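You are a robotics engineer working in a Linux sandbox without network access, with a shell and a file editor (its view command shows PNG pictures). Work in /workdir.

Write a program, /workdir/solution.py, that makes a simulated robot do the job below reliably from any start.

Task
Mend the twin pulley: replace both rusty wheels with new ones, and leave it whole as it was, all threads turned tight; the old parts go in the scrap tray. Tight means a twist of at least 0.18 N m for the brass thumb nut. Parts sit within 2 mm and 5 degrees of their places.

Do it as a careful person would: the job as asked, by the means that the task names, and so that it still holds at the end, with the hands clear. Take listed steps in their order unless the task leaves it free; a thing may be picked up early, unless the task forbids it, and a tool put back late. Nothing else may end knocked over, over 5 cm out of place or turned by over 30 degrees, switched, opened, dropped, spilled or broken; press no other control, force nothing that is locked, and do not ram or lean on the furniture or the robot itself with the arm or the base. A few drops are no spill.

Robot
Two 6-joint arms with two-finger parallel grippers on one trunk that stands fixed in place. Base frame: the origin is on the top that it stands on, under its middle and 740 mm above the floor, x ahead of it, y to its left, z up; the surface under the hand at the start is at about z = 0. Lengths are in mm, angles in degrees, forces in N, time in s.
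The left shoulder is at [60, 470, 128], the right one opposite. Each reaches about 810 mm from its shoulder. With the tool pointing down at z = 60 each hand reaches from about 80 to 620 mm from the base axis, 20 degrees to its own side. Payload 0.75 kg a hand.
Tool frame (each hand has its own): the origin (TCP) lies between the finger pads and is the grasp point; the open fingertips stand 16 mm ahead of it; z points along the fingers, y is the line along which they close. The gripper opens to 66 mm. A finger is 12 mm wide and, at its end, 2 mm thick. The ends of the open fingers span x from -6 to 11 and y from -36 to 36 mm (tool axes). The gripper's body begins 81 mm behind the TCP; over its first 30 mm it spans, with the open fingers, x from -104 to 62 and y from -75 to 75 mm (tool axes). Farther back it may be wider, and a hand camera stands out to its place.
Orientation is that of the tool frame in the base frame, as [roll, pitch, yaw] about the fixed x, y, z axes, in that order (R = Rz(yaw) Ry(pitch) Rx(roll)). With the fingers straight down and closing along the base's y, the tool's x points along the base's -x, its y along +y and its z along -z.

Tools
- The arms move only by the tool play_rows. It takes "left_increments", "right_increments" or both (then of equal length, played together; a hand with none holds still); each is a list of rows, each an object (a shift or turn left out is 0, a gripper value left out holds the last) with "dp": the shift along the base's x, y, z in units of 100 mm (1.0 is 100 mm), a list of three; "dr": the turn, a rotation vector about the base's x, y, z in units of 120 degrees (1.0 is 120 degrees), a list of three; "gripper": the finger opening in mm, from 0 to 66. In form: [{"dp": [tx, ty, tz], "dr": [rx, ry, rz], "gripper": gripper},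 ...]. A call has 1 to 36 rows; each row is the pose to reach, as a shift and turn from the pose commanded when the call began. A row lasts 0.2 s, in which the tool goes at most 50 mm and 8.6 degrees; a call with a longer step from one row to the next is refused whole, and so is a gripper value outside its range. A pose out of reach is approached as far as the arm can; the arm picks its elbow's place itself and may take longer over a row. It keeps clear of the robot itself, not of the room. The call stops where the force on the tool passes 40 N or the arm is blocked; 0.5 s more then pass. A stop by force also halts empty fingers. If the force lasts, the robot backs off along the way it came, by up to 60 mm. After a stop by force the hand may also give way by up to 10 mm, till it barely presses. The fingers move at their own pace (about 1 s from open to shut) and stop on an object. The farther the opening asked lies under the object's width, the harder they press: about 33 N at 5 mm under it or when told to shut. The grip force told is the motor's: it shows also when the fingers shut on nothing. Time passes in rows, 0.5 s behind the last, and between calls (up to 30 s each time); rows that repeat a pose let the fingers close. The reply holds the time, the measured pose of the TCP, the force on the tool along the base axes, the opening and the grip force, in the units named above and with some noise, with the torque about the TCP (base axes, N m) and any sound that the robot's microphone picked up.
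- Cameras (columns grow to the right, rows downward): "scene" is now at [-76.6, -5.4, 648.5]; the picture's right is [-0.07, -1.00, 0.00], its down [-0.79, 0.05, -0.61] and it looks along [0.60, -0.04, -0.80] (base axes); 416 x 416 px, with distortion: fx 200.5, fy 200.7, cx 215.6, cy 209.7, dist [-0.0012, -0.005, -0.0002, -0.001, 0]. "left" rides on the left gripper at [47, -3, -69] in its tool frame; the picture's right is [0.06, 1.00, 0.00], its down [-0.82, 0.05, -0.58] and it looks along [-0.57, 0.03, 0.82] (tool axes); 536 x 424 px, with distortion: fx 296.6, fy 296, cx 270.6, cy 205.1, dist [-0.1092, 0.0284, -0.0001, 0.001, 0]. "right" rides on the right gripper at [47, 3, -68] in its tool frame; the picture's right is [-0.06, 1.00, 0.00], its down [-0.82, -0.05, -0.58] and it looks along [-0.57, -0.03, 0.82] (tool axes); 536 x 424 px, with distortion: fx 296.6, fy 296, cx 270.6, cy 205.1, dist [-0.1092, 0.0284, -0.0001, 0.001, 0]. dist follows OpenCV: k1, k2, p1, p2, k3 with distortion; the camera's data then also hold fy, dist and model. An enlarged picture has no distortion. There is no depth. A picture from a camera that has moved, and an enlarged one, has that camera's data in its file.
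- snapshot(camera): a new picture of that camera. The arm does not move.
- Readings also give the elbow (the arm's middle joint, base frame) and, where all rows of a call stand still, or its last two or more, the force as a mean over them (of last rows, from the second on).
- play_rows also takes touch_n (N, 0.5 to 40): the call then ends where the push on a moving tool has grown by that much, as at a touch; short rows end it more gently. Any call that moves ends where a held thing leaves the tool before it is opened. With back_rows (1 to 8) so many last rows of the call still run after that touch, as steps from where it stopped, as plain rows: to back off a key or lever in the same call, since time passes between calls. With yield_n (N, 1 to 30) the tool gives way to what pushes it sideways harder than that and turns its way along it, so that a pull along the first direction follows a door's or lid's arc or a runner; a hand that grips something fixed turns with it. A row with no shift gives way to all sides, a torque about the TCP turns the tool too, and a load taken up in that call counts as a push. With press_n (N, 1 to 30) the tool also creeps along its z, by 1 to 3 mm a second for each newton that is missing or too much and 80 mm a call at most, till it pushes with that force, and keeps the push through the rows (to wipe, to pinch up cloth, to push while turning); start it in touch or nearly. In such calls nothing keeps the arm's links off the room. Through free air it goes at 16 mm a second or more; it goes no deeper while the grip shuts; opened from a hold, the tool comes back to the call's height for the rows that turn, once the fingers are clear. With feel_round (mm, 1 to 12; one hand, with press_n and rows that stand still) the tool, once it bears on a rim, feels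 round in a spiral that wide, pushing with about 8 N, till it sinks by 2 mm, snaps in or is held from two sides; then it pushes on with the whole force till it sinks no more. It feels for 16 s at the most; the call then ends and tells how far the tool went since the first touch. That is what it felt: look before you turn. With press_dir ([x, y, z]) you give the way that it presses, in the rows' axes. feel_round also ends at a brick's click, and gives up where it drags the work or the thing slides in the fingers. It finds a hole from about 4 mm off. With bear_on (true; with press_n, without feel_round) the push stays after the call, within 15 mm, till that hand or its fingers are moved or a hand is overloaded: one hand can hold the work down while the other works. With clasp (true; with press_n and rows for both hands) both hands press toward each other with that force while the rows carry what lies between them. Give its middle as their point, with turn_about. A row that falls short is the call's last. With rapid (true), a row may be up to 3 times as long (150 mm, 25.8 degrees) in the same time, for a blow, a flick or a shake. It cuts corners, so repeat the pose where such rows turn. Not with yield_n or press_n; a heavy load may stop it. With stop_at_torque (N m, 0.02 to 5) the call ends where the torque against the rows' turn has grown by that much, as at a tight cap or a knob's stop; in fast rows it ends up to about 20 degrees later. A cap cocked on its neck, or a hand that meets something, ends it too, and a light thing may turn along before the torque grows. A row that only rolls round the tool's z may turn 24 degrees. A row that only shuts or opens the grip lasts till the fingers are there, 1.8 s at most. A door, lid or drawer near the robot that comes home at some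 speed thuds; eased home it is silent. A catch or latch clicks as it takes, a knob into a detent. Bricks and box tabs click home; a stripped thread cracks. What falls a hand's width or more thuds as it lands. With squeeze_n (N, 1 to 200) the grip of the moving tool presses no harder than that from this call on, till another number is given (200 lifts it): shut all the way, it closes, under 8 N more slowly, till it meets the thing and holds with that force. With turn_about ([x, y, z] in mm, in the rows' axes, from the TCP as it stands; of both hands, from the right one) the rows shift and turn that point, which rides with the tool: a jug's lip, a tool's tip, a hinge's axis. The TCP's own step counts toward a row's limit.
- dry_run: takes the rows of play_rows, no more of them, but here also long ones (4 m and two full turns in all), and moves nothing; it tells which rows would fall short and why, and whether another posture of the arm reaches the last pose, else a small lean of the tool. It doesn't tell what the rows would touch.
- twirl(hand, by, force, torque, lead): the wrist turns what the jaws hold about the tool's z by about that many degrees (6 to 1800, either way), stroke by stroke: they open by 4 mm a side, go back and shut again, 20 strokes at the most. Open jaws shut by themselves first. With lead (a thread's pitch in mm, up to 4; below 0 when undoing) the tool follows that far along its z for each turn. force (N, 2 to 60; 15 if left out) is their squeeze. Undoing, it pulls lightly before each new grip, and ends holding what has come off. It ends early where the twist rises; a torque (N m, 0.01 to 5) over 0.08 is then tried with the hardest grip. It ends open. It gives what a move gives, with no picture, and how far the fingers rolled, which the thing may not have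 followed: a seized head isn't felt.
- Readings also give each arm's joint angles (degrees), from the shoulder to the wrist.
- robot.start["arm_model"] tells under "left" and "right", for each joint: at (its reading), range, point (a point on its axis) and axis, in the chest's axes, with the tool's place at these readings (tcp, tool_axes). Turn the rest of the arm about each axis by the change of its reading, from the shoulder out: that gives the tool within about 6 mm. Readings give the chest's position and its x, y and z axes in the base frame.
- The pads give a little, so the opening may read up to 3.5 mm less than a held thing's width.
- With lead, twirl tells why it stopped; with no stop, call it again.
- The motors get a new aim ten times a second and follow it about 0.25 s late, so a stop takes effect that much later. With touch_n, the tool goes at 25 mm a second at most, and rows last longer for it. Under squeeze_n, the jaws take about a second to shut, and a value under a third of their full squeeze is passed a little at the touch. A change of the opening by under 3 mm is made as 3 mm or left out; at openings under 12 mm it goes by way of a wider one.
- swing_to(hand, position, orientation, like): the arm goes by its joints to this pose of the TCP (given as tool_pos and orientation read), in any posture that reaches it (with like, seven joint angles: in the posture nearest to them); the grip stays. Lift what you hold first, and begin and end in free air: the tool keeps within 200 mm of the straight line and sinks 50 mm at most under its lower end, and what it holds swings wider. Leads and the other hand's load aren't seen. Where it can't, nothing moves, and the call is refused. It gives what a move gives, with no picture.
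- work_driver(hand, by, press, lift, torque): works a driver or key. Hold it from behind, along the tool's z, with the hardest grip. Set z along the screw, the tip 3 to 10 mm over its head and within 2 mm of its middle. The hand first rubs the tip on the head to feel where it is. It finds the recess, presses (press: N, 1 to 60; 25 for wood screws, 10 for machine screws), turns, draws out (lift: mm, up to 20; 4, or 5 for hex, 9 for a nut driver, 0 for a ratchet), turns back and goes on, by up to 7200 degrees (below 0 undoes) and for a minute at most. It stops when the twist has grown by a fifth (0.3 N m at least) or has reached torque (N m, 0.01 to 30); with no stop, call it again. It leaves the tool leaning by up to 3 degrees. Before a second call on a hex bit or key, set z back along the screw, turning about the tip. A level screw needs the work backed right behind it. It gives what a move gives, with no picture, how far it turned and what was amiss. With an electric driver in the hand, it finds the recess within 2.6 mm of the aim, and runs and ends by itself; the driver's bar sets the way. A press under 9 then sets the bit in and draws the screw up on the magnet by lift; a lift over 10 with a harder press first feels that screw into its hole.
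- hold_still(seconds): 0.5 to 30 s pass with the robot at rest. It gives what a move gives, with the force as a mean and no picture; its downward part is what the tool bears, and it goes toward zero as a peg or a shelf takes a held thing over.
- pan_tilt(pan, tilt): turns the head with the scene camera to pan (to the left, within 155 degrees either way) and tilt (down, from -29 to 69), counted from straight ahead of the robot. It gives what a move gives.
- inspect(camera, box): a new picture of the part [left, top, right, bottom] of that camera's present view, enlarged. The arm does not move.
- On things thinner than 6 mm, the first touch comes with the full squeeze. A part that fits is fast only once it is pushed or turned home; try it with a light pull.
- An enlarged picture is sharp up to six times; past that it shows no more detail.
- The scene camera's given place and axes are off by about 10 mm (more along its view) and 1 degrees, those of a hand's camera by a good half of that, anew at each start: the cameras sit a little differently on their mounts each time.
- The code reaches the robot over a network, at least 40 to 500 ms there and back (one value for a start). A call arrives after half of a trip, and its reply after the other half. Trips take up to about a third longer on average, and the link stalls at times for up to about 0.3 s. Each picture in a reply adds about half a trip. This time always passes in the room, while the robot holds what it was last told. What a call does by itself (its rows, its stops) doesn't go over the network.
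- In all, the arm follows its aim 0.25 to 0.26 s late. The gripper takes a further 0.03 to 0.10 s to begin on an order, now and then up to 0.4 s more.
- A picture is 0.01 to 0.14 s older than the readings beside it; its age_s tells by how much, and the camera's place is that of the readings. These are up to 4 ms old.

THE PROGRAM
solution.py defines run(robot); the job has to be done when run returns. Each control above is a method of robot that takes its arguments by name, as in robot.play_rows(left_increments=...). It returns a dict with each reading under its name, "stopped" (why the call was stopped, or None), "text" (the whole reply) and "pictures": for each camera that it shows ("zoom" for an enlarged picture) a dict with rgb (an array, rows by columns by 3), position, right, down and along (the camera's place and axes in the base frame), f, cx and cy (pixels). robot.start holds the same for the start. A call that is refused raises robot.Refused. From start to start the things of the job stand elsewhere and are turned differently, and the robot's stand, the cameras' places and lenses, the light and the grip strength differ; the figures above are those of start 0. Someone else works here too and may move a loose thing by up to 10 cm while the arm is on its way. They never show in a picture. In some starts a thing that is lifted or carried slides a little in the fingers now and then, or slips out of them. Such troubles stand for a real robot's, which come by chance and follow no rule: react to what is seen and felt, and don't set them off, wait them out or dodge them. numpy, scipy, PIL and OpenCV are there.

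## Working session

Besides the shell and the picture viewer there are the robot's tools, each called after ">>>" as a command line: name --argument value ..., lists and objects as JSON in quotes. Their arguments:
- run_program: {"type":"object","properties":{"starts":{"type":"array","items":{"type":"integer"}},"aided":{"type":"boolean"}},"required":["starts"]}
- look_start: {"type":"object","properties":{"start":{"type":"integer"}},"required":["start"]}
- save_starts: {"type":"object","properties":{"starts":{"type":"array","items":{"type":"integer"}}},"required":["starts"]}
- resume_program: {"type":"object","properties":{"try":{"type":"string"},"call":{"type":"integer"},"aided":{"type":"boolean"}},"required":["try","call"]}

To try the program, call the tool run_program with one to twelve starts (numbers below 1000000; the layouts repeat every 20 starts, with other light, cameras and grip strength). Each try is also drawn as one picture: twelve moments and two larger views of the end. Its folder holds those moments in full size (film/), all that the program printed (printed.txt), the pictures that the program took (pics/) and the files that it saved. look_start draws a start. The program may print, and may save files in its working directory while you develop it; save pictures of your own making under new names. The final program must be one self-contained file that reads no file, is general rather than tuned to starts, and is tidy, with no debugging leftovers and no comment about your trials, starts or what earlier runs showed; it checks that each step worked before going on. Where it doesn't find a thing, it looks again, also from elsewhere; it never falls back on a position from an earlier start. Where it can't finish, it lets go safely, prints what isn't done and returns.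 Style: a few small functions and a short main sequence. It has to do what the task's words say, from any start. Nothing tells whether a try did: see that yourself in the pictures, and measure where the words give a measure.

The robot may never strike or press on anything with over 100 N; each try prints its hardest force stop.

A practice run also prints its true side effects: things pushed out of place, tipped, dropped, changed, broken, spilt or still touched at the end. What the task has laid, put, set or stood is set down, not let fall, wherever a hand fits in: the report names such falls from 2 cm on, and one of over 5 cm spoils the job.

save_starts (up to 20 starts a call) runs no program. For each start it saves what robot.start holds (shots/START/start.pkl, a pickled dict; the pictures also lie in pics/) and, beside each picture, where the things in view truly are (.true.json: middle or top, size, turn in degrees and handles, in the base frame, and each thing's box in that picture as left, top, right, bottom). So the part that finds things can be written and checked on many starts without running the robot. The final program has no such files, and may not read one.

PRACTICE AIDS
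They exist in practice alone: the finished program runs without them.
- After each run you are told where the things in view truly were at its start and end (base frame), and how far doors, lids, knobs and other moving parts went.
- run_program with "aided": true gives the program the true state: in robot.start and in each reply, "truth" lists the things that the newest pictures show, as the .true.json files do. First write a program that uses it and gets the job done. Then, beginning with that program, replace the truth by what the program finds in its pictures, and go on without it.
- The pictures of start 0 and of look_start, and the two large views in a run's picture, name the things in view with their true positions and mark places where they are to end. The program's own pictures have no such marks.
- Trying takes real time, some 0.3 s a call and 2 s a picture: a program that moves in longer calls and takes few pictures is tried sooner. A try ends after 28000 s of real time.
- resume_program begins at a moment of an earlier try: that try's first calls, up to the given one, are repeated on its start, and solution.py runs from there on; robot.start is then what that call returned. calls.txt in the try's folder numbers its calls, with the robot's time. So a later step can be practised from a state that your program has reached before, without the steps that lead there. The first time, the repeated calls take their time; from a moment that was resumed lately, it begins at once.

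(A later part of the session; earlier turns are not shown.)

View /workdir/dev/m.png

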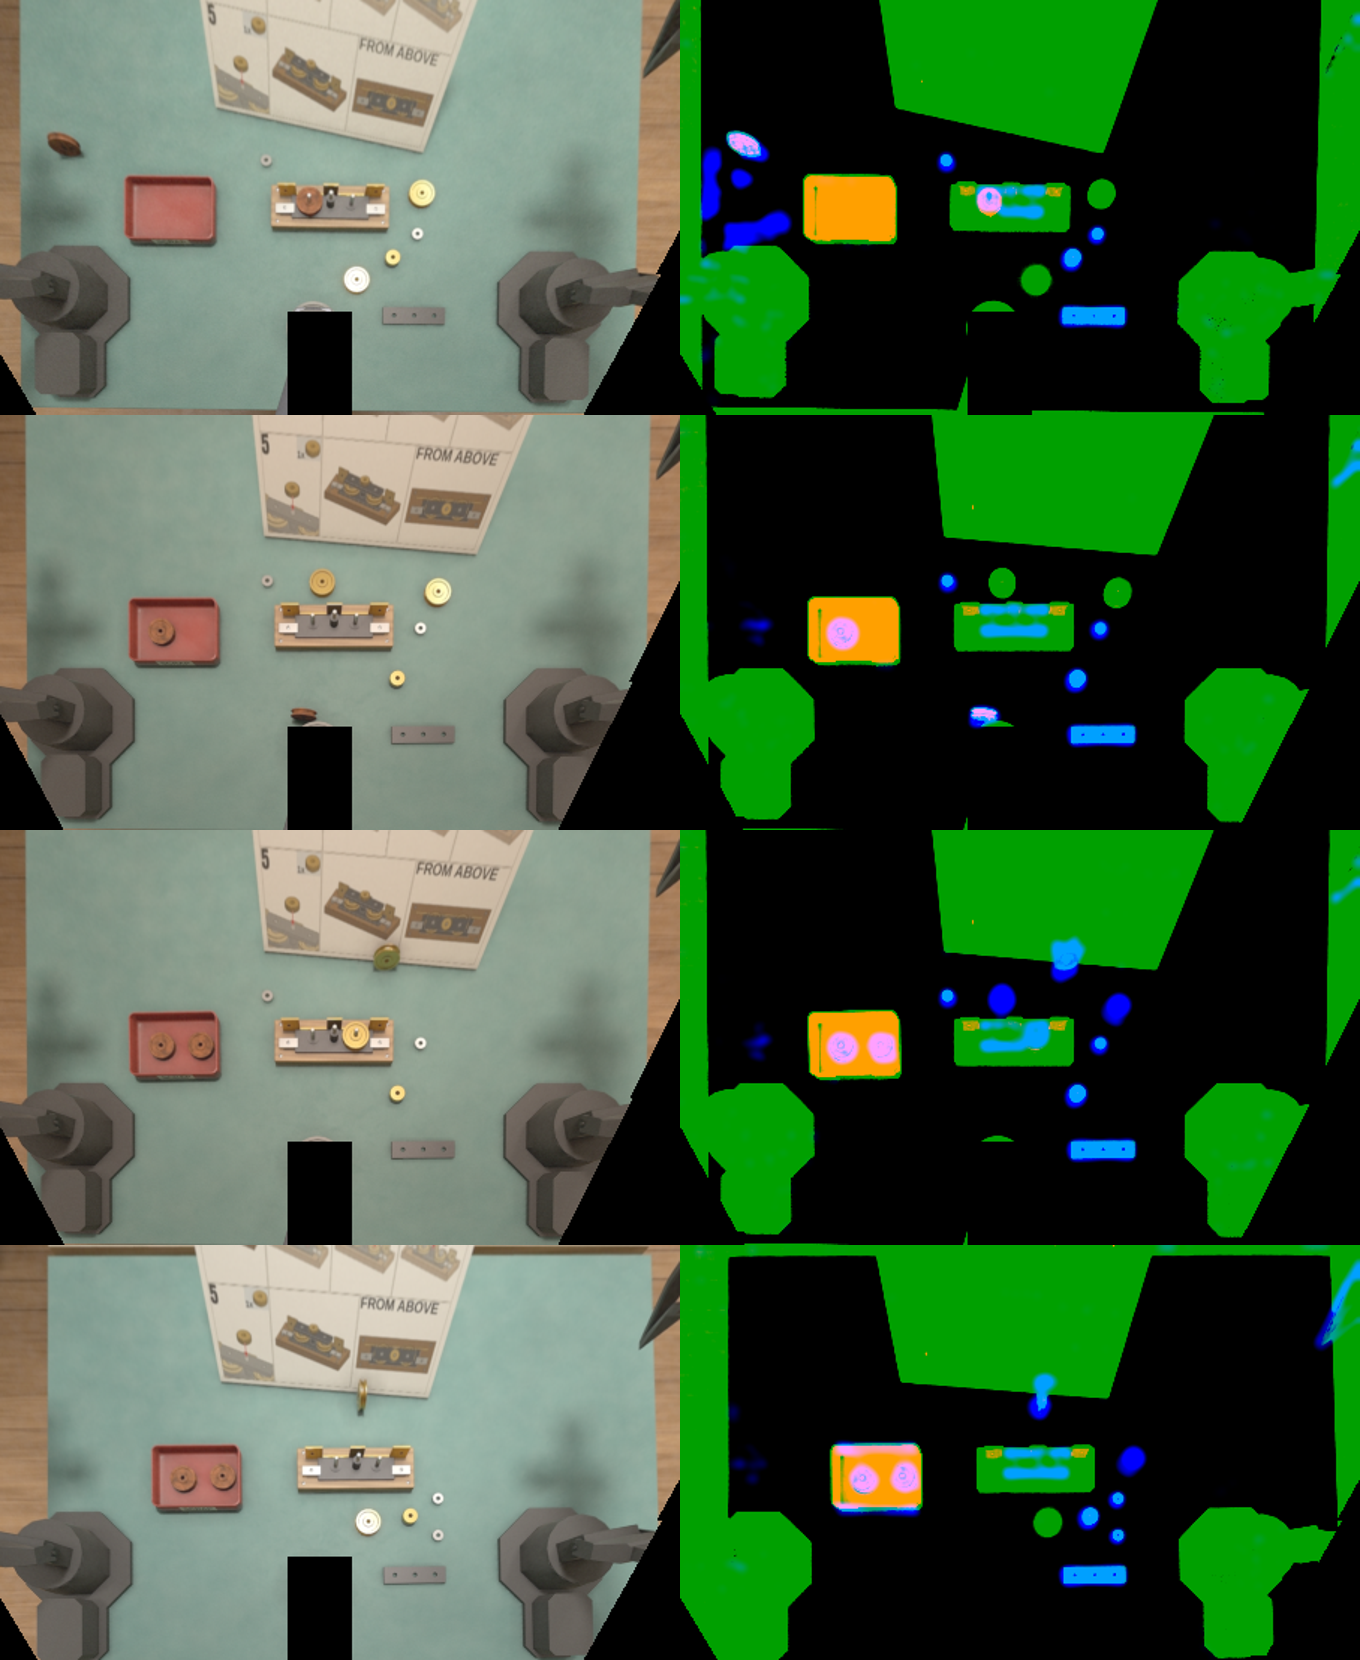

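```bash
cd /workdir; ls; wc -l src/*.py; cat build.sh; cat src/a_geom.py
```

```text
build.sh
dev
pics
runs
shots
solution.py
src
start0
  229 src/a_geom.py
  181 src/b_view.py
  301 src/c_hand.py
  340 src/d_bench.py
  448 src/e_job.py
 1499 total
#!/bin/bash
cd /workdir
if [ "$1" = final ]; then cat src/[a-z]_*.py | grep -v '#D$' > solution.py; else cat src/[a-z]_*.py dev/harness.py $1 > solution.py; fi
python3 -c "import ast;ast.parse(open('solution.py').read())" && wc -l solution.py
"""Mend the twin pulley: take it apart, swap the rusty wheels for new ones and build it up again.

Poses are 4 x 4 matrices in mm and degrees.  The joint readings are only roughly true, so every fine move is
guided by a hand camera: edge models of the fingers, the pulley and the parts are fitted to its pictures.
"""
from contextlib import suppress
from dataclasses import dataclass
from itertools import product

import cv2
import numpy as np
from numpy.linalg import inv, norm
from scipy.spatial.transform import Rotation


class Trouble(Exception):
    """A step did not work."""


# ---------------------------------------------------------------- poses

def pose(p=(0, 0, 0), turn=np.eye(3)):
    T = np.eye(4)
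    T[:3, :3], T[:3, 3] = turn, p
    return T


def spin(vector):
    return Rotation.from_rotvec(vector, degrees=True).as_matrix()


def rotvec(turn):
    return Rotation.from_matrix(turn).as_rotvec(degrees=True)


def heading(yaw):
    return np.array([np.cos(np.radians(yaw)), np.sin(np.radians(yaw))])


def upright(p, yaw=0.0):
    return pose(p, spin([0, 0, yaw]))


def leaning(p, yaw, lean):
    """A pose whose z axis leans the way that yaw points."""
    return upright(p, yaw) @ pose(turn=spin([0, lean, 0]))


def raised(T, dz):
    return pose((0, 0, dz)) @ T


def apply(T, points):
    return np.asarray(points, float) @ T[:3, :3].T + T[:3, 3]


def yaw_of(T):
    return np.degrees(np.arctan2(T[1, 0], T[0, 0]))


def tilt_of(T):
    return np.degrees(np.arccos(np.clip(abs(T[2, 2]), 0, 1)))


def on_edge(T):
    return tilt_of(T) > 65


def pitch_of(T, facing):
    """How far the z axis leans the way that facing points."""
    ahead, _, up = T[:3, 2] @ spin([0, 0, facing])
    return np.degrees(np.arctan2(ahead, up))


def wrapped(angle, period=360):
    return (angle + period / 2) % period - period / 2


def between(A, B, share):
    turn = rotvec(B[:3, :3] @ A[:3, :3].T)
    return pose(A[:3, 3] + share * (B[:3, 3] - A[:3, 3]), spin(share * turn) @ A[:3, :3])


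# ---------------------------------------------------------------- shapes

def line(a, b, count):
    """Samples of a straight edge: rows of point and direction."""
    a, b = np.array(a, float), np.array(b, float)
    share = np.arange(1, count + 1)[:, None] / (count + 1)
    return np.c_[a + share * (b - a), np.tile((b - a) / norm(b - a), (count, 1))]


def ring(radius, z, count, x=0.0, y=0.0):
    angle = (np.arange(count) + 0.5) * 2 * np.pi / count
    c, s = np.cos(angle), np.sin(angle)
    return np.c_[x + radius * c, y + radius * s, z + 0 * c, -s, c, 0 * c]


def outline(box, step, posts=0):
    """The top edges of a box (x0, x1, y0, y1, z0, z1), and its upright edges down to a depth of posts."""
    x0, x1, y0, y1, _, z = box
    corners = np.array([(x0, y0, z), (x1, y0, z), (x1, y1, z), (x0, y1, z)])
    edges = [line(a, b, int(norm(b - a) / step)) for a, b in zip(corners, np.roll(corners, 1, 0))]
    return np.vstack(edges + [line(a, a - (0, 0, posts), int(posts / step)) for a in corners if posts])


@dataclass(eq=False)
class Shape:
    """Edges to look for, and the boxes and upright drums (x, y, radius, z0, z1) that hide edges."""
    edges: np.ndarray
    size: tuple
    boxes: tuple = ()
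    drums: tuple = ()

    @property
    def round(self):
        return self.size[0] == self.size[1]

    def posed(self, middle, yaw, pitch):
        return leaning(middle, yaw, pitch) @ pose((0, 0, -self.size[2] / 2))

    def half_height(self, place):
        return abs(place[2, :3]) @ self.size / 2

    def resting(self, spot, yaw, pitch):
        """Its pose when it touches a level surface with its middle over that spot."""
        place = self.posed(spot, yaw, pitch)
        return raised(place, self.half_height(place))

    def looks(self, place):
        """The shape to look for at that pose: of a disc on its edge only the tread shows well."""
        if not on_edge(place):
            return self
        _, _, radius, z0, z1 = self.drums[0]
        rims = np.vstack([ring(radius, z, 60) for z in (z0, z1)])
        return Shape(rims[rims[:, :2] @ place[2, :2] > 0.4 * radius], self.size, drums=self.drums)

    def tread(self):
        """What a disc on its edge covers, seen from above."""
        length, width = 0.9 * self.size[0], self.size[2]
        return Shape(None, (length, width, length / 2), ((-length / 2, length / 2, -width / 2, width / 2, 0, 1),))

    def gap(self, place, xy, level=-np.inf):
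        """How far these points lie, seen from above, from all of the shape that stands higher than level."""
        local, level = (xy - place[:2, 3]) @ spin([0, 0, yaw_of(place)])[:2, :2], level - place[2, 3]
        outside = [np.maximum(box[0:4:2] - local, local - box[1:4:2]) for box in self.boxes]
        gaps = [norm(way.clip(0), axis=-1) + way.max(-1).clip(None, 0) for way in outside]
        gaps += [norm(local - (x, y), axis=-1) - radius for x, y, radius, _, _ in self.drums]
        tops = [solid[-1] for solid in self.boxes + self.drums]
        return np.min([np.where(top > level, gap, 1000) for top, gap in zip(tops, gaps)], axis=0)

    def hides(self, eye, points, skin=0.4):
        """Which of these points it hides from the eye, all given in its own frame."""
        way = np.where(abs(eye - points) < 1e-9, 1e-9, eye - points)
        hit = np.zeros(len(points), bool)
        for box in self.boxes:
            t0, t1 = (np.array(box[0::2]) + skin - points) / way, (np.array(box[1::2]) - skin - points) / way
            hit |= np.minimum(t0, t1).max(1).clip(0) < np.maximum(t0, t1).min(1).clip(None, 1)
        for x, y, radius, z0, z1 in self.drums:
            off, run = points[:, :2] - (x, y), (way[:, :2] ** 2).sum(1)
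            mid = -(off * way[:, :2]).sum(1) / run
            half = np.sqrt((mid ** 2 - ((off ** 2).sum(1) - (radius - skin) ** 2) / run).clip(0))
            t0, t1 = (z0 + skin - points[:, 2]) / way[:, 2], (z1 - skin - points[:, 2]) / way[:, 2]
            enters, leaves = np.maximum(mid - half, np.minimum(t0, t1)), np.minimum(mid + half, np.maximum(t0, t1))
            hit |= enters.clip(0) < leaves.clip(None, 1)
        return hit


def frame_shape():
    """The pulley's fixed frame: board, base plate, clamps, brass tabs, two pins and the threaded stud."""
    board, base = (-40, 39.7, -114.8, 114.8, 0, 20), (-26, 16.5, -75, 75, 20, 26.2)
    clamps = [(-17.9, -0.2, y, y + 35.7, 26, 29.3) for y in (-104.9, 69.2)]
    tabs = [(18.1, 21.9, y0, y1, 20, 56.6) for y0, y1 in ((-97.9, -65.4), (-13.9, 13.9), (65.4, 97.9))]
    edges = [outline(board, 4), outline(base, 5)]
    edges += [outline(clamp, 2.5) for clamp in clamps] + [outline(tab, 2.5, 22) for tab in tabs]
    drums = [(0, -PIN_Y, 4, 26, PIN_TOP), (0, PIN_Y, 4, 26, PIN_TOP), (0, 0, 8, 26, 49), (0, 0, 4, 49, STUD_TOP)]
    return Shape(np.vstack(edges), (80, 230, 57), (board, base, *clamps, *tabs), tuple(drums))


def disc_shape(drums, rings):
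    """A turned part from its drums (radius, z0, z1), the widest first, and its round edges (radius, z)."""
    radius, _, height = drums[0]
    edges = [ring(r, z, int(12 + 3 * r)) for r, z in rings]
    return Shape(np.vstack(edges), (2 * radius, 2 * radius, height), drums=tuple((0, 0, *drum) for drum in drums))


def cover_shape():
    box = (-62, 62, -16.5, 16.5, 0, 8)
    holes = [ring(4.2, 8, 20, x) for x in (-PIN_Y, 0, PIN_Y)]
    return Shape(np.vstack([outline(box, 2.5), *holes]), (124, 33, 8), (box,))


def covered_frame_shape():
    box = (-16.5, 16.5, -62, 62, 49, 57)
    holes = [ring(4.2, 57, 20, 0, y) for y in (-PIN_Y, PIN_Y)]
    edges = [FRAME.edges, outline(box, 3), outline(box[:5] + (49,), 5), *holes]
    return Shape(np.vstack(edges), FRAME.size, (*FRAME.boxes, box), FRAME.drums)


def tray_shape():
    rim = [line((-75, y, 28), (75, y, 28), 36) for y in (-60, 60)]
    rim += [line((x, -50, 28), (x, 50, 28), 30) for x in (-85, 85)]
    walls = [(-85, 85, y, y + 5, 0, 28) for y in (-60, 55)] + [(x, x + 5, -60, 60, 0, 28) for x in (-85, 80)]
    return Shape(np.vstack(rim), (170, 120, 28), ((-85, 85, -60, 60, 0, TRAY_FLOOR), *walls))


def finger_corners(opening, side):
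    """Outline of one finger as the hand camera sees it, in the tool frame: outer edge, tip, inner edge."""
    corners = np.array([(13.7, 12.6, -9), (8.7, 1.6, 16), (8.7, 0, 16), (-1.1, 0, 15.9), (-17.3, 4.5, -29.1)])
    return (corners + (0, opening / 2 - 0.05, 0)) * (1, side, 1)


def finger_hull(opening):
    """Points round both fingers, from their tips up, in the tool frame."""
    return [(x, side * (opening / 2 + out), TIP - up) for up in (0, 8, 18, 30, 45) for side in (-1, 1)
            for x in (-1.1 - 0.36 * up, 3.8, 8.7 + 0.2 * up) for out in (0, 1.6 + 0.44 * up)]


def finger_shape(opening):
    both = [finger_corners(opening, side) for side in (-1, 1)]
    return Shape(np.vstack([line(c[i], c[i + 1], n) for c in both for i, n in ((0, 16), (2, 10), (3, 20))]), ())


PIN_Y, PIN_TOP, STUD_TOP, TRAY_FLOOR, TIP = 40.0, 57.0, 67.0, 4.0, 16.0
FRAME, COVER, TRAY = frame_shape(), cover_shape(), tray_shape()
COVERED_FRAME = covered_frame_shape()
WHEEL = disc_shape([(25, 0, 12)], [(25, 12), (25, 0), (19, 12), (4.2, 12)])
COLLAR = disc_shape([(11, 0, 8)], [(11, 8), (4.3, 8)])
NUT = disc_shape([(15, 3, 14), (9, 0, 3)], [(14.15, 14), (4.35, 14), (14.15, 3), (9, 0), (4.35, 0)])
```

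```bash
cd /workdir; cat src/b_view.py
```

```text
# ---------------------------------------------------------------- pictures

def paint(mask, pixels):
    cv2.fillConvexPoly(mask, cv2.convexHull(pixels.astype(np.int32)), 1)


def sample(image, pixels):
    return cv2.remap(image, pixels.astype(np.float32), None, cv2.INTER_LINEAR, borderMode=cv2.BORDER_REPLICATE)


class View:
    """One picture with its camera.  T is the camera's pose; blind marks the pixels that the fingers cover, and
    known those that a search passes over."""
    PAD = 120

    def __init__(self, picture):
        self.rgb = np.asarray(picture["rgb"], np.float32)
        u, _, v = np.linalg.svd(np.array([picture[k] for k in ("right", "down", "along")], float).T)
        self.T = pose(picture["position"], u @ v)
        self.f = np.array([picture["f"], picture.get("fy", picture["f"])])
        self.c = np.array([picture["cx"], picture["cy"]])
        self.dist = np.array(picture.get("dist", np.zeros(5)), float)
        self.size = np.array(self.rgb.shape[1::-1])
        self.tone = cv2.GaussianBlur(16 * np.sqrt(self.rgb + 6), (0, 0), 0.8)
        self.blind, self.known = np.zeros((2, *self.rgb.shape[:2]), np.uint8)
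        self.edge_maps = None

    def project(self, points):
        """Pixels of points given in the camera's frame."""
        x, y = np.moveaxis(points[..., :2] / points[..., 2:].clip(1), -1, 0)
        k1, k2, p1, p2 = self.dist[:4]
        r = np.minimum(x * x + y * y, 2.0)
        gain = 1 + k1 * r + k2 * r * r
        return self.c + self.f * np.stack([x * gain + 2 * p1 * x * y + p2 * (r + 2 * x * x),
                                           y * gain + 2 * p2 * x * y + p1 * (r + 2 * y * y)], -1)

    def shows(self, pixels):
        index = pixels.clip(0, self.size - 1).astype(int)
        return (pixels > 3).all(-1) & (pixels < self.size - 4).all(-1) & (self.blind[index[..., 1], index[..., 0]] == 0)

    def trace(self, T, edges):
        """Pixels of the edge samples of a thing whose pose in the camera's frame is T, and their normals."""
        pixels = self.project(apply(T, edges[:, :3]))
        way = self.project(apply(T, edges[:, :3] + 0.1 * edges[:, 3:])) - pixels
        return pixels, way[:, ::-1] * (-1, 1) / (norm(way, axis=1, keepdims=True) + 1e-12)

    def visible(self, shape, T, blockers):
        """The edge samples in sight; blockers are pairs of shape and pose in the camera's frame."""
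        points = apply(T, shape.edges[:, :3])
        keep = self.shows(self.project(points))
        for other, place in [(shape, T), *blockers]:
            back = inv(place)
            keep &= ~other.hides(back[:3, 3], apply(back, points), 0.4 if other is shape else -0.7)
        return shape.edges[keep]

    def faces(self, shape, T, blockers):
        """Whether a flat thing's face is turned to the camera and mostly in sight."""
        exposed = np.sum(~shape.hides(inv(T)[:3, 3], shape.edges[:, :3]))
        square_on = abs(T[:3, 2] @ T[:3, 3]) / norm(T[:3, 3])
        return square_on > 0.57 and len(self.visible(shape, T, blockers)) > 0.5 * exposed

    def cross(self, pixels, normals, reach):
        """Distance along each normal to the likeliest edge, and that edge's contrast."""
        steps = np.arange(-reach - 1, reach + 1.01, 0.5)
        profile = 0
        for aside in range(-2, 3):
            at = (pixels + aside * normals[:, ::-1] * (1, -1))[:, None] + steps[:, None] * normals[:, None]
            profile += sample(self.tone, at) / 5
        slope, steps = norm(profile[:, 2:] - profile[:, :-2], axis=2), steps[2:-2]
        before, mid, after = slope[:, :-2], slope[:, 1:-1], slope[:, 2:]
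        score = ((mid > before) & (mid >= after)) * np.sqrt(mid) * np.exp(-0.8 * (steps / reach) ** 2)
        best = np.arange(len(pixels)), score.argmax(1)
        fine = 0.25 * (before - after)[best] / np.minimum((before - 2 * mid + after)[best], -1e-6)
        return steps[best[1]] + fine.clip(-0.5, 0.5), mid[best] * (score[best] > 0)

    def fit(self, shape, guess, doubt, blockers=(), start=None):
        """Pose in the camera's frame that lays the shape's edges on the picture's, and the share that then agree.
        doubt tells how far off the guess may be: mm and degrees along and about the shape's own axes."""
        T, prior = guess if start is None else start, np.diag(1 / np.array(doubt, float) ** 2)
        for reach in (10, 6, 4, 3, 2):
            edges = self.visible(shape, T, blockers)
            if len(edges) < 12:
                return guess, 0.0
            pixels, normals = self.trace(T, edges)
            gap, contrast = self.cross(pixels, normals, reach)
            nudged = [self.project(apply(T @ pose(d[:3], spin(d[3:])), edges[:, :3])) for d in 0.01 * np.eye(6)]
            slope = np.stack([((p - pixels) * normals).sum(1) / 0.01 for p in nudged], 1)
            gone = inv(guess) @ T
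            gone, step = np.r_[gone[:3, 3], rotvec(gone[:3, :3])], np.zeros(6)
            for width in (reach / 2, reach / 3, *[reach / 5] * 4):
                weight = (contrast / 10).clip(0, 1) / (1 + ((gap - slope @ step) / width) ** 2) / (reach / 2) ** 2
                step = np.linalg.solve(slope.T * weight @ slope + prior, slope.T * weight @ gap - prior @ gone)
            T = T @ pose(step[:3], spin(step[3:]))
        return T, float(np.mean((abs(gap - slope @ step) < 1) & (contrast > 3)))

    def seek(self, shape, T, span, blockers=()):
        """The shift of up to span pixels at which the shape's edges meet the most contrast, with its score."""
        if self.edge_maps is None:
            gx, gy = cv2.Sobel(self.tone, -1, 1, 0) / 4, cv2.Sobel(self.tone, -1, 0, 1) / 4
            across = np.float32([norm(gx * np.cos(a) + gy * np.sin(a), axis=2) for a in np.arange(12) * np.pi / 12])
            maps = np.sqrt((across - np.roll(across, 6, axis=0) - 1).clip(0, 25)) * (self.blind + self.known == 0)
            self.edge_maps = [np.pad(cv2.GaussianBlur(m, (0, 0), 1.5), self.PAD) for m in maps]
        pixels, normals = self.trace(T, self.visible(shape, T, blockers))
        bins = np.round(np.arctan2(normals[:, 1], normals[:, 0]) * 12 / np.pi).astype(int) % 12
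        score = np.zeros((2 * span + 1,) * 2, np.float32)
        for (u, v), k in zip(np.round(pixels).astype(int) + self.PAD, bins):
            score += self.edge_maps[k][v - span:v + span + 1, u - span:u + span + 1]
        return np.array(np.unravel_index(score.argmax(), score.shape)[::-1]) - span, score.max() / max(len(pixels), 12)

    def search(self, shape, guess, doubt, span, turns=((0, 0, 0),), scales=(1,), tries=3, blockers=()):
        """Fits, the best first, for a guess that may be off by span pixels, by these turns and by these scales."""
        fits, starts = [self.fit(shape, guess, doubt, blockers)], []
        for turn in turns if fits[0][1] < 0.85 else ():
            for scale in scales:
                T = pose((scale - 1) * guess[:3, 3]) @ guess @ pose(turn=spin(turn))
                shift, score = self.seek(shape, T, span, blockers)
                depth = np.median(apply(T, shape.edges[:, :3])[:, 2])
                starts.append((score, pose((*(shift * depth / self.f), 0)) @ T))
        fits += [self.fit(shape, guess, doubt, blockers, T) for _, T in sorted(starts, key=lambda s: -s[0])[:tries]]
        return sorted(fits, key=lambda fit: -fit[1])


class Plan:
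    """Pictures redrawn as a map of the table: rows run along x, columns along y.  The mat is blue-green, so
    all that is warmer in colour stands on it.  The robot's own mast is left out."""
    CELL = 3.0
    GRID = np.stack(np.meshgrid(np.arange(-150, 680, CELL), np.arange(-720, 640, CELL), indexing="ij"), -1)

    def __init__(self, views, level=8.0):
        self.seen, self.colour = np.zeros(self.GRID.shape[:2], bool), np.zeros((*self.GRID.shape[:2], 3), np.float32)
        for view in views:
            points = apply(inv(view.T), np.insert(self.GRID, 2, level, axis=-1))
            pixels = view.project(points)
            seen = view.shows(pixels) & (points[..., 2] > 10)
            self.colour[seen] = np.log(sample(cv2.GaussianBlur(view.rgb, (0, 0), 1.0) + 6, pixels)[seen])
            self.seen |= seen
        self.seen &= (self.GRID[..., 0] > 55) | (abs(self.GRID[..., 1]) > 65)
        warmth = self.colour[..., 0] - self.colour[..., 1]
        warmth -= np.percentile(warmth[self.seen], 25)
        self.filled = ((warmth - 0.09) / 0.12).clip(0, 1) * self.seen
        self.red = ((warmth - 0.7) / 0.2).clip(0, 1) * self.seen

    def novelty(self, earlier):
        """For each cell, how much a small patch round it differs from an earlier map by the same camera."""
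        near = np.ones((3, 3), np.uint8)
        colour = self.colour - np.median((self.colour - earlier.colour)[self.seen], axis=0)
        change = np.maximum(colour - cv2.dilate(earlier.colour, near), cv2.erode(earlier.colour, near) - colour).max(-1)
        new = ((change - 0.06) / 0.1).clip(0, 1) * self.seen * earlier.seen
        return cv2.GaussianBlur(new, (0, 0), 2.5) - cv2.GaussianBlur(new, (0, 0), 10)

    @classmethod
    def cells(cls, xy):
        index = np.clip((xy - cls.GRID[0, 0]) / cls.CELL, 0, np.array(cls.GRID.shape[:2]) - 1).astype(int)
        return index[..., 0], index[..., 1]

    def match(self, layer, shape, yaw):
        """For each cell, how well the shape's footprint stands out there in the layer: 1 is perfect."""
        rim, skip = 5 + 0.1 * shape.size[1], 0.3 * shape.size[2]
        steps = np.arange(-int(max(shape.size) / 3.5 + 3), int(max(shape.size) / 3.5 + 3) + 1) * self.CELL
        gap = shape.gap(upright((0, 0, 0), yaw), np.stack(np.meshgrid(steps, steps, indexing="ij"), -1))
        means = []
        for kernel, layer in ((gap < -1, layer), ((gap > skip) & (gap < skip + rim), self.filled)):
            kernel = (kernel / kernel.sum()).astype(np.float32)
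            total, seen = (cv2.filter2D(np.float32(image), -1, kernel, borderType=cv2.BORDER_CONSTANT)
                           for image in (layer, self.seen))
            means.append(np.where(seen > 0.5, total / seen.clip(0.1), np.nan))
        return np.nan_to_num(means[0] - means[1], nan=-1.0)

    def find(self, shape, red=False, yaw=0.0, bonus=0.0):
        """Likely places of a thing, the best first; yaw tells its two ends apart."""
        layer = self.red if red else self.filled * (1 - 0.7 * self.red)
        yaws = [yaw] if shape.round else yaw + np.arange(-90, 90, 3.0)
        scores = np.array([self.match(layer, shape, a) for a in yaws])
        best, places = scores.max(0) + bonus, []
        while best.max() > 0.45 and len(places) < 4:
            cell = np.unravel_index(best.argmax(), best.shape)
            places.append(upright((*self.GRID[cell], 0), yaws[scores[:, cell[0], cell[1]].argmax()]))
            best[shape.gap(places[-1], self.GRID) < shape.size[1] / 2 - 6] = 0
        return places
```

```bash
cd /workdir; cat src/c_hand.py
```

```text
# ---------------------------------------------------------------- the arms

JOINTS = [0, 1, 3, 4, 5, 6]
DEAD_BAND, DEAD_BAND_PER_MM = np.array([0.24, 0.17, 0.3, 0.11, 0.13, 0.3]), np.array([0, 12, 6, 0, 0, 0]) / 1e4
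HOVER, WIDE_OPEN, REACH, ELBOW_ROOM = 112.0, 66.0, 565.0, 135.0
LEANING_GAIN, WRIST = 100.0, (0, 0, -200)


def pointing_down(p, yaw=0.0):
    """A tool pose with the fingers down; yaw is the way that the hand camera faces."""
    return pose(p, spin([0, 0, yaw]) @ np.diag([-1.0, 1.0, -1.0]))


class Chain:
    """Kinematics of one arm."""

    def __init__(self, start, name):
        model, chest = start["arm_model"][name], np.array(start["chest position"])
        self.at, self.range = np.array(model["at"])[JOINTS], np.array(model["range"], float)[JOINTS]
        self.range[5] = -np.inf, np.inf
        self.points = np.array(model["point"])[JOINTS] + chest
        self.axes = np.array([a / norm(a) for a in np.array(model["axis"])[JOINTS]])
        u, _, v = np.linalg.svd(np.array(model["tool_axes"]).T)
        self.tool = pose(np.array(model["tcp"]) + chest, u @ v)

    def forward(self, angles):
        """The tool's pose, and how it shifts and turns per degree of each joint."""
        T, axes, points = np.eye(4), [], []
        for axis, point, turn in zip(self.axes, self.points, spin(self.axes * (angles - self.at)[:, None])):
            axes.append(T[:3, :3] @ axis)
            points.append(apply(T, point))
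            T = T @ pose(point - turn @ point, turn)
        T = T @ self.tool
        return T, np.c_[np.radians(np.cross(axes, T[:3, 3] - points)), axes].T

    def solve(self, T, angles):
        """Joint angles near the given ones for a tool pose, or as close to it as the arm gets."""
        for _ in range(40):
            now, jacobian = self.forward(angles)
            miss = np.r_[T[:3, 3] - now[:3, 3], rotvec(T[:3, :3] @ now[:3, :3].T)]
            if abs(miss).max() < 0.003:
                break
            step = np.linalg.solve(jacobian.T @ jacobian + 0.003 * np.eye(6), jacobian.T @ miss)
            angles = np.clip(angles + step * min(1, 15 / abs(step).max()), *self.range.T)
        return angles


class Hand:
    """One arm with its gripper and camera.  Poses given and returned are true ones, as far as they are known:
    shift and bend correct the readings, lead is how far each joint's command is ahead of the joint, and room is
    a map of the distance to tall things."""

    def __init__(self, robot, name, room):
        self.robot, self.name, self.side, self.room = robot, name, 1 if name == "left" else -1, room
        self.chain = Chain(robot.start, name)
        self.shoulder = self.chain.points[1, :2]
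        self.stated_mount = self.mount = inv(self.chain.tool) @ View(robot.start["pictures"][name]).T
        self.shift, self.bend, self.lead = np.zeros(3), np.zeros(6), np.zeros(6)
        self.part, self.held, self.width = None, np.eye(4), 0.0
        self.read(robot.start)
        self.command = self.chain.solve(pointing_down(self.tool[:3, 3]), self.angles)

    def read(self, reply):
        name = self.name
        turn = Rotation.from_euler("xyz", reply[name + "_orientation"], degrees=True).as_matrix()
        angles = np.array(reply[name + "_joint angles"])[JOINTS]
        self.angles = self.chain.solve(pose(reply[name + "_tool_pos"], turn), angles)
        self.opening, self.squeeze = reply[name + "_grip_width"], reply[name + "_gripper_force"]
        self.push, self.twist = reply[name + "_force"][2], reply[name + "_ft_torque"][2]
        self.force = np.array(reply[name + "_force"])  #D

    @property
    def tool(self):
        return pose(self.shift) @ self.chain.forward(self.angles + self.bend)[0]

    @property
    def load(self):
        """The pose of the held part, or of the tool if it is empty."""
        return self.tool @ self.held

    @property
    def pitch(self):
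        """How far the held part is from lying face up while the fingers point down."""
        return pitch_of(pointing_down((0, 0, 0)) @ self.held, 0)

    @property
    def grips(self):
        """Whether the fingers still press on what they took."""
        return self.opening > self.width - 4 and self.squeeze > 3

    def angles_for(self, T, near):
        return self.chain.solve(pose(-self.shift) @ T, near + self.bend) - self.bend

    def distance(self, xy):
        return norm(xy - self.shift[:2] - self.shoulder, axis=-1)

    def reaches(self, xy, stretch=0.0):
        """Whether the fingers get to these points of the table without meeting the mast or the shoulder."""
        past_mast = (xy[..., 0] > 115) | (self.side * xy[..., 1] > -20) & (norm(xy, axis=-1) > 75)
        return past_mast & (self.distance(xy) > 125) & (self.distance(xy) < REACH + stretch)

    def bearing(self, xy):
        way = xy - self.shift[:2] - self.shoulder
        return np.degrees(np.arctan2(way[1], way[0]))

    def rates(self):
        """How the load shifts per degree of each joint."""
        T, jacobian = self.chain.forward(self.angles + self.bend)
        return jacobian[:3] + np.radians(np.cross(jacobian[3:].T, T[:3, :3] @ self.held[:3, 3])).T

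    def above(self, T, height):
        """The pose from which a dip by this height ends at T."""
        pivot = pose(self.chain.points[1] + self.shift)
        x, y = (T - pivot)[:2, 3]
        return pivot @ pose(turn=spin(np.degrees(height / (x * x + y * y)) * np.array([y, -x, 0]))) @ inv(pivot) @ T

    def correct(self, camera):
        """Take this as the camera's true pose at the present readings."""
        tool = camera @ inv(self.mount)
        for _ in range(3):
            T, jacobian = self.chain.forward(self.angles + self.bend)
            self.bend[3:] += np.linalg.solve(jacobian[3:, 3:], rotvec(tool[:3, :3] @ T[:3, :3].T))
        self.shift = tool[:3, 3] - self.chain.forward(self.angles + self.bend)[0][:3, 3]

    def look(self):
        """A picture from the hand's camera; it also shows how a held part lies in the fingers."""
        view = View(self.robot.snapshot(camera=self.name)["pictures"][self.name])
        angles = self.chain.solve(view.T @ inv(self.stated_mount), self.angles)
        self.angles, self.lead = angles, self.lead + self.angles - angles
        view.T = self.tool @ self.mount
        for side in (-1, 1):
            pixels = view.project(apply(inv(self.mount), finger_corners(self.opening, side)))
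            pixels[[0, 4]] += 4 * (pixels[[0, 4]] - pixels[[1, 3]])
            paint(view.blind, pixels)
        view.blind = cv2.dilate(view.blind, np.ones((9, 9), np.uint8))
        if self.part:
            shape = self.part.shape.looks(self.part.place)
            T, agree = view.search(shape, inv(self.mount) @ self.held, (3, 1, 2, 1, 2.5, 1), 35)[0]
            trace('held', view, self.part.shape, T, agree, self.mount @ T, self.held)  #D
            if agree > 0.45:
                self.held = self.mount @ T
        return view

    def calibrate(self):
        """Find how the camera sits on the hand from where it sees the fingers."""
        view = View(self.robot.snapshot(camera=self.name)["pictures"][self.name])
        T, agree = view.search(finger_shape(self.opening), inv(self.stated_mount), (10, 10, 10, 0.5, 0.5, 0.5), 90,
                               scales=np.arange(0.7, 1.5, 0.03), tries=6)[0]
        say('mount', self.name, round(agree, 2), inv(T)[:3, 3])  #D
        if agree > 0.88:
            self.mount = inv(T)
        return agree > 0.88

    def play(self, steps, opening=None, **options):
        """Play rows that change the joints' commands by these steps, each counted from the present command."""
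        commands = self.command + np.array(steps)
        for first in range(0, len(steps), 36):
            start, came_from = self.chain.forward(self.command)[0], self.load
            slack = self.command - self.angles - self.lead
            poses = [self.chain.forward(command)[0] for command in commands[first:first + 36]]
            rows = [{"dp": list((T - start)[:3, 3] / 100), "dr": list(rotvec(T[:3, :3] @ start[:3, :3].T) / 120)}
                    for T in poses]
            if opening is not None:
                rows[0]["gripper"] = float(opening)
            reply = self.robot.play_rows(**{self.name + "_increments": rows}, **options)
            self.read(reply)
            self.command = commands[first + len(rows) - 1]
            self.lead = self.command - self.angles - slack
            if reply["stopped"] or "out of reach" in reply["text"]:
                say('stopped', reply["stopped"], [v for k, v in reply.items() if 'reach' in k])  #D
                self.command, self.lead = self.angles, np.zeros(6)
            if self.part and self.part.state != "seated" and not self.grips:
                self.lose(came_from)
            if reply["stopped"] or norm((self.chain.forward(self.angles)[0] - poses[-1])[:3, 3]) > 40:
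                raise Trouble(f"the {self.name} arm was {reply['stopped'] or 'unable to get there'}")

    def lose(self, came_from):
        """Deal with a part that has turned in the fingers or left them, a little way back from where they stopped."""
        part, self.part = self.part, None
        with suppress(Trouble):
            self.play([np.zeros(6)] * 5)
        way = (came_from - self.load)[:2, 3]
        xy = self.load[:2, 3] + way * 40 / max(40, norm(way))
        part.state, part.place = "lost", upright((*xy, 0), yaw_of(self.load))
        self.width = max(8, self.opening)
        self.part, self.held = (part, self.held) if self.grips else (None, np.eye(4))
        raise Trouble(f"the {part.name} slipped in the {self.name} hand")

    def drive(self, path, pressing=False, **options):
        """Take the joints through these angles.  Each command leads its joint by the dead band of its friction;
        a greater lead, which presses on something, is kept only if asked for."""
        steps, lead, angles, easing = [], self.lead, self.angles, 0 if pressing else 1
        band = DEAD_BAND + DEAD_BAND_PER_MM * norm(self.chain.forward(path[-1])[0][:2, 3] - self.shoulder)
        for target in path:
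            least, most = np.minimum(-band, lead + easing), np.maximum(band, lead - easing)
            lead = np.clip(lead + 4 * (target - angles), least, most)
            steps.append(target - self.angles + lead - self.lead)
            angles = target
        self.play(steps, **options)
        if not pressing:
            self.lead = (self.lead.clip(-band, band) + lead) / 2

    def detour(self, start, goal, shares):
        """Sideways shifts from the straight line between two points that keep the gripper away from tall things."""
        run = goal - start
        sizes = np.array(list(product(np.linspace(-0.5, 0.5, 41), np.linspace(-0.15, 0.15, 7)))) * (norm(run) > 50)
        shifts = (sizes @ np.sin(np.pi * np.outer((1, 2), shares)))[..., None] * (-run[1], run[0])
        xy = start + shares[:, None] * run + shifts
        wanting = (ELBOW_ROOM - self.room[Plan.cells(xy)]).clip(0) + (self.distance(xy) - REACH).clip(0)
        return shifts[(wanting ** 3 / 50 + 0.1 * norm(shifts, axis=-1) ** 2).sum(1).argmin()]

    def move(self, goal, pace=None, **options):
        """Take the tool to the goal at up to pace mm a row; the wrist rolls the way that it can."""
        start, way, shares = self.tool, [self.angles], np.linspace(0, 1, 17)
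        shifts = self.detour(start[:2, 3], goal[:2, 3], shares)
        poses = np.array([pose((*shift, 0)) @ between(start, goal, share) for shift, share in zip(shifts, shares)])
        for T in poses[1:]:
            way.append(self.angles_for(T, way[-1]))
        way, length = np.array(way), norm(np.diff(poses[:, :3, 3], axis=0), axis=1).sum()
        way[:, 5] = np.linspace(way[0, 5], wrapped(way[-1, 5]), len(way))
        turn = abs(way[-1] - way[0])[[0, 5]].sum() + tilt_of(inv(start) @ goal)
        count = int(1.5 * max(length / (pace or (24 if self.part else 45)), turn / 20)) + 2
        time = np.arange(1, count + 1) / count
        path = np.array([np.interp(time * time * (3 - 2 * time), shares, joint) for joint in way.T]).T
        self.drive(path, rapid=True, **options)

    def carry(self, goal, pace=None):
        self.move(goal @ inv(self.held), pace)

    def nudge(self, aside=(0, 0), down=0.0, pressing=True):
        """Shift the load a little, sideways by the wrist and down by the shoulder: a joint on its own goes
        exactly where several would stick and slip."""
        rates, step = self.rates(), np.zeros(6)
        step[3:5], step[1] = np.linalg.solve(rates[:2, 3:5], aside), -down / rates[2, 1]
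        self.drive([self.angles + step / 2, self.angles + step], pressing)

    def feel(self, depth, force=6.0):
        """Dip by depth in small steps, or rise if it is negative; tells whether something resisted on the way."""
        way, goal, free = np.sign(depth), self.load[2, 3] - depth, np.clip(self.push, -3, 3)
        step = self.distance(self.load[:2, 3]) / 110
        for _ in range(int(abs(depth) / step) + 4):
            left = way * (self.load[2, 3] - goal)
            if left < 0.7:
                return False
            self.nudge(down=way * min(left, step))
            if way * (self.push - free) > force:
                break
        say('felt', self.load[2, 3] - goal, self.force)  #D
        self.nudge(pressing=False)
        return True

    def line_up(self, aim, look, gap, tolerance):
        """Hold the load about gap over the pose that aim gives; nudge it till a look shows that a dip ends there.
        The longer that takes, the less exact it need be."""
        self.carry(self.above(aim(), gap + 2), pace=12)
        for slack in np.linspace(0.3, 2.2, 14).clip(1):
            look()
            height = (self.load - aim())[2, 3]
            goal = self.above(aim(), height)
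            miss, askew = (goal - self.load)[:2, 3], norm(rotvec((inv(goal) @ self.load)[:3, :3]))
            say('line', miss, height, askew)  #D
            if self.push > 22:
                raise Trouble(f"something is in the way of the {self.name} hand")
            if not gap - 2.5 < height < gap + 9 or askew > 2 * slack or norm(miss) > 6:
                self.carry(self.above(aim(), gap + 2))
            elif norm(miss) > tolerance * slack:
                self.nudge(miss, max(0, height - gap - 1), pressing=False)
            else:
                break

    def roll(self, by, pace=22.0):
        """Turn the load about its own axis, counter-clockwise from above, by the wrist alone; a push or pull stays."""
        count, sense = int(abs(by) / pace) + 1, np.sign(self.chain.forward(self.angles)[1][5, 5])
        steps = np.outer(np.arange(1, count + 1) / count, np.eye(6)[5]) * by * sense
        for step in steps:
            drift = pose(self.shift) @ self.chain.forward(self.angles + self.bend + step)[0] @ self.held - self.load
            step[3:5] = np.linalg.solve(self.rates()[:2, 3:5], -drift[:2, 3])
        self.play(steps, rapid=pace > 8)

    def rise(self, pace=None):
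        """Go straight up to the height at which the hand travels."""
        if self.tool[2, 3] < HOVER - 8:
            self.move(raised(self.tool, HOVER - self.tool[2, 3]), pace)

    def take(self, part, facing):
        """Shut the fingers on a part that lies between them; a fallen wheel must come without the tray's wall."""
        self.play([np.zeros(6)], opening=0)
        excess = 0.1 if part.state == "fallen" and part.shape is WHEEL else 2.5
        say('take', part.name, self.opening, (inv(self.tool) @ part.place)[:3, 3], self.force)  #D
        if not -5 < self.opening - part.shape.size[1] < excess:
            self.play([np.zeros(6)], opening=part.opening)
            part.state = "seated" if part.state == "seated" else "lost"
            raise Trouble(f"the {self.name} hand missed the {part.name}")
        self.part, self.width, self.held = part, self.opening, inv(self.tool) @ part.squared(facing)
        self.held[1, 3] = 0

    def release(self):
        part, self.part, self.held = self.part, None, np.eye(4)
        self.play([np.zeros(6)], opening=part.opening)
```

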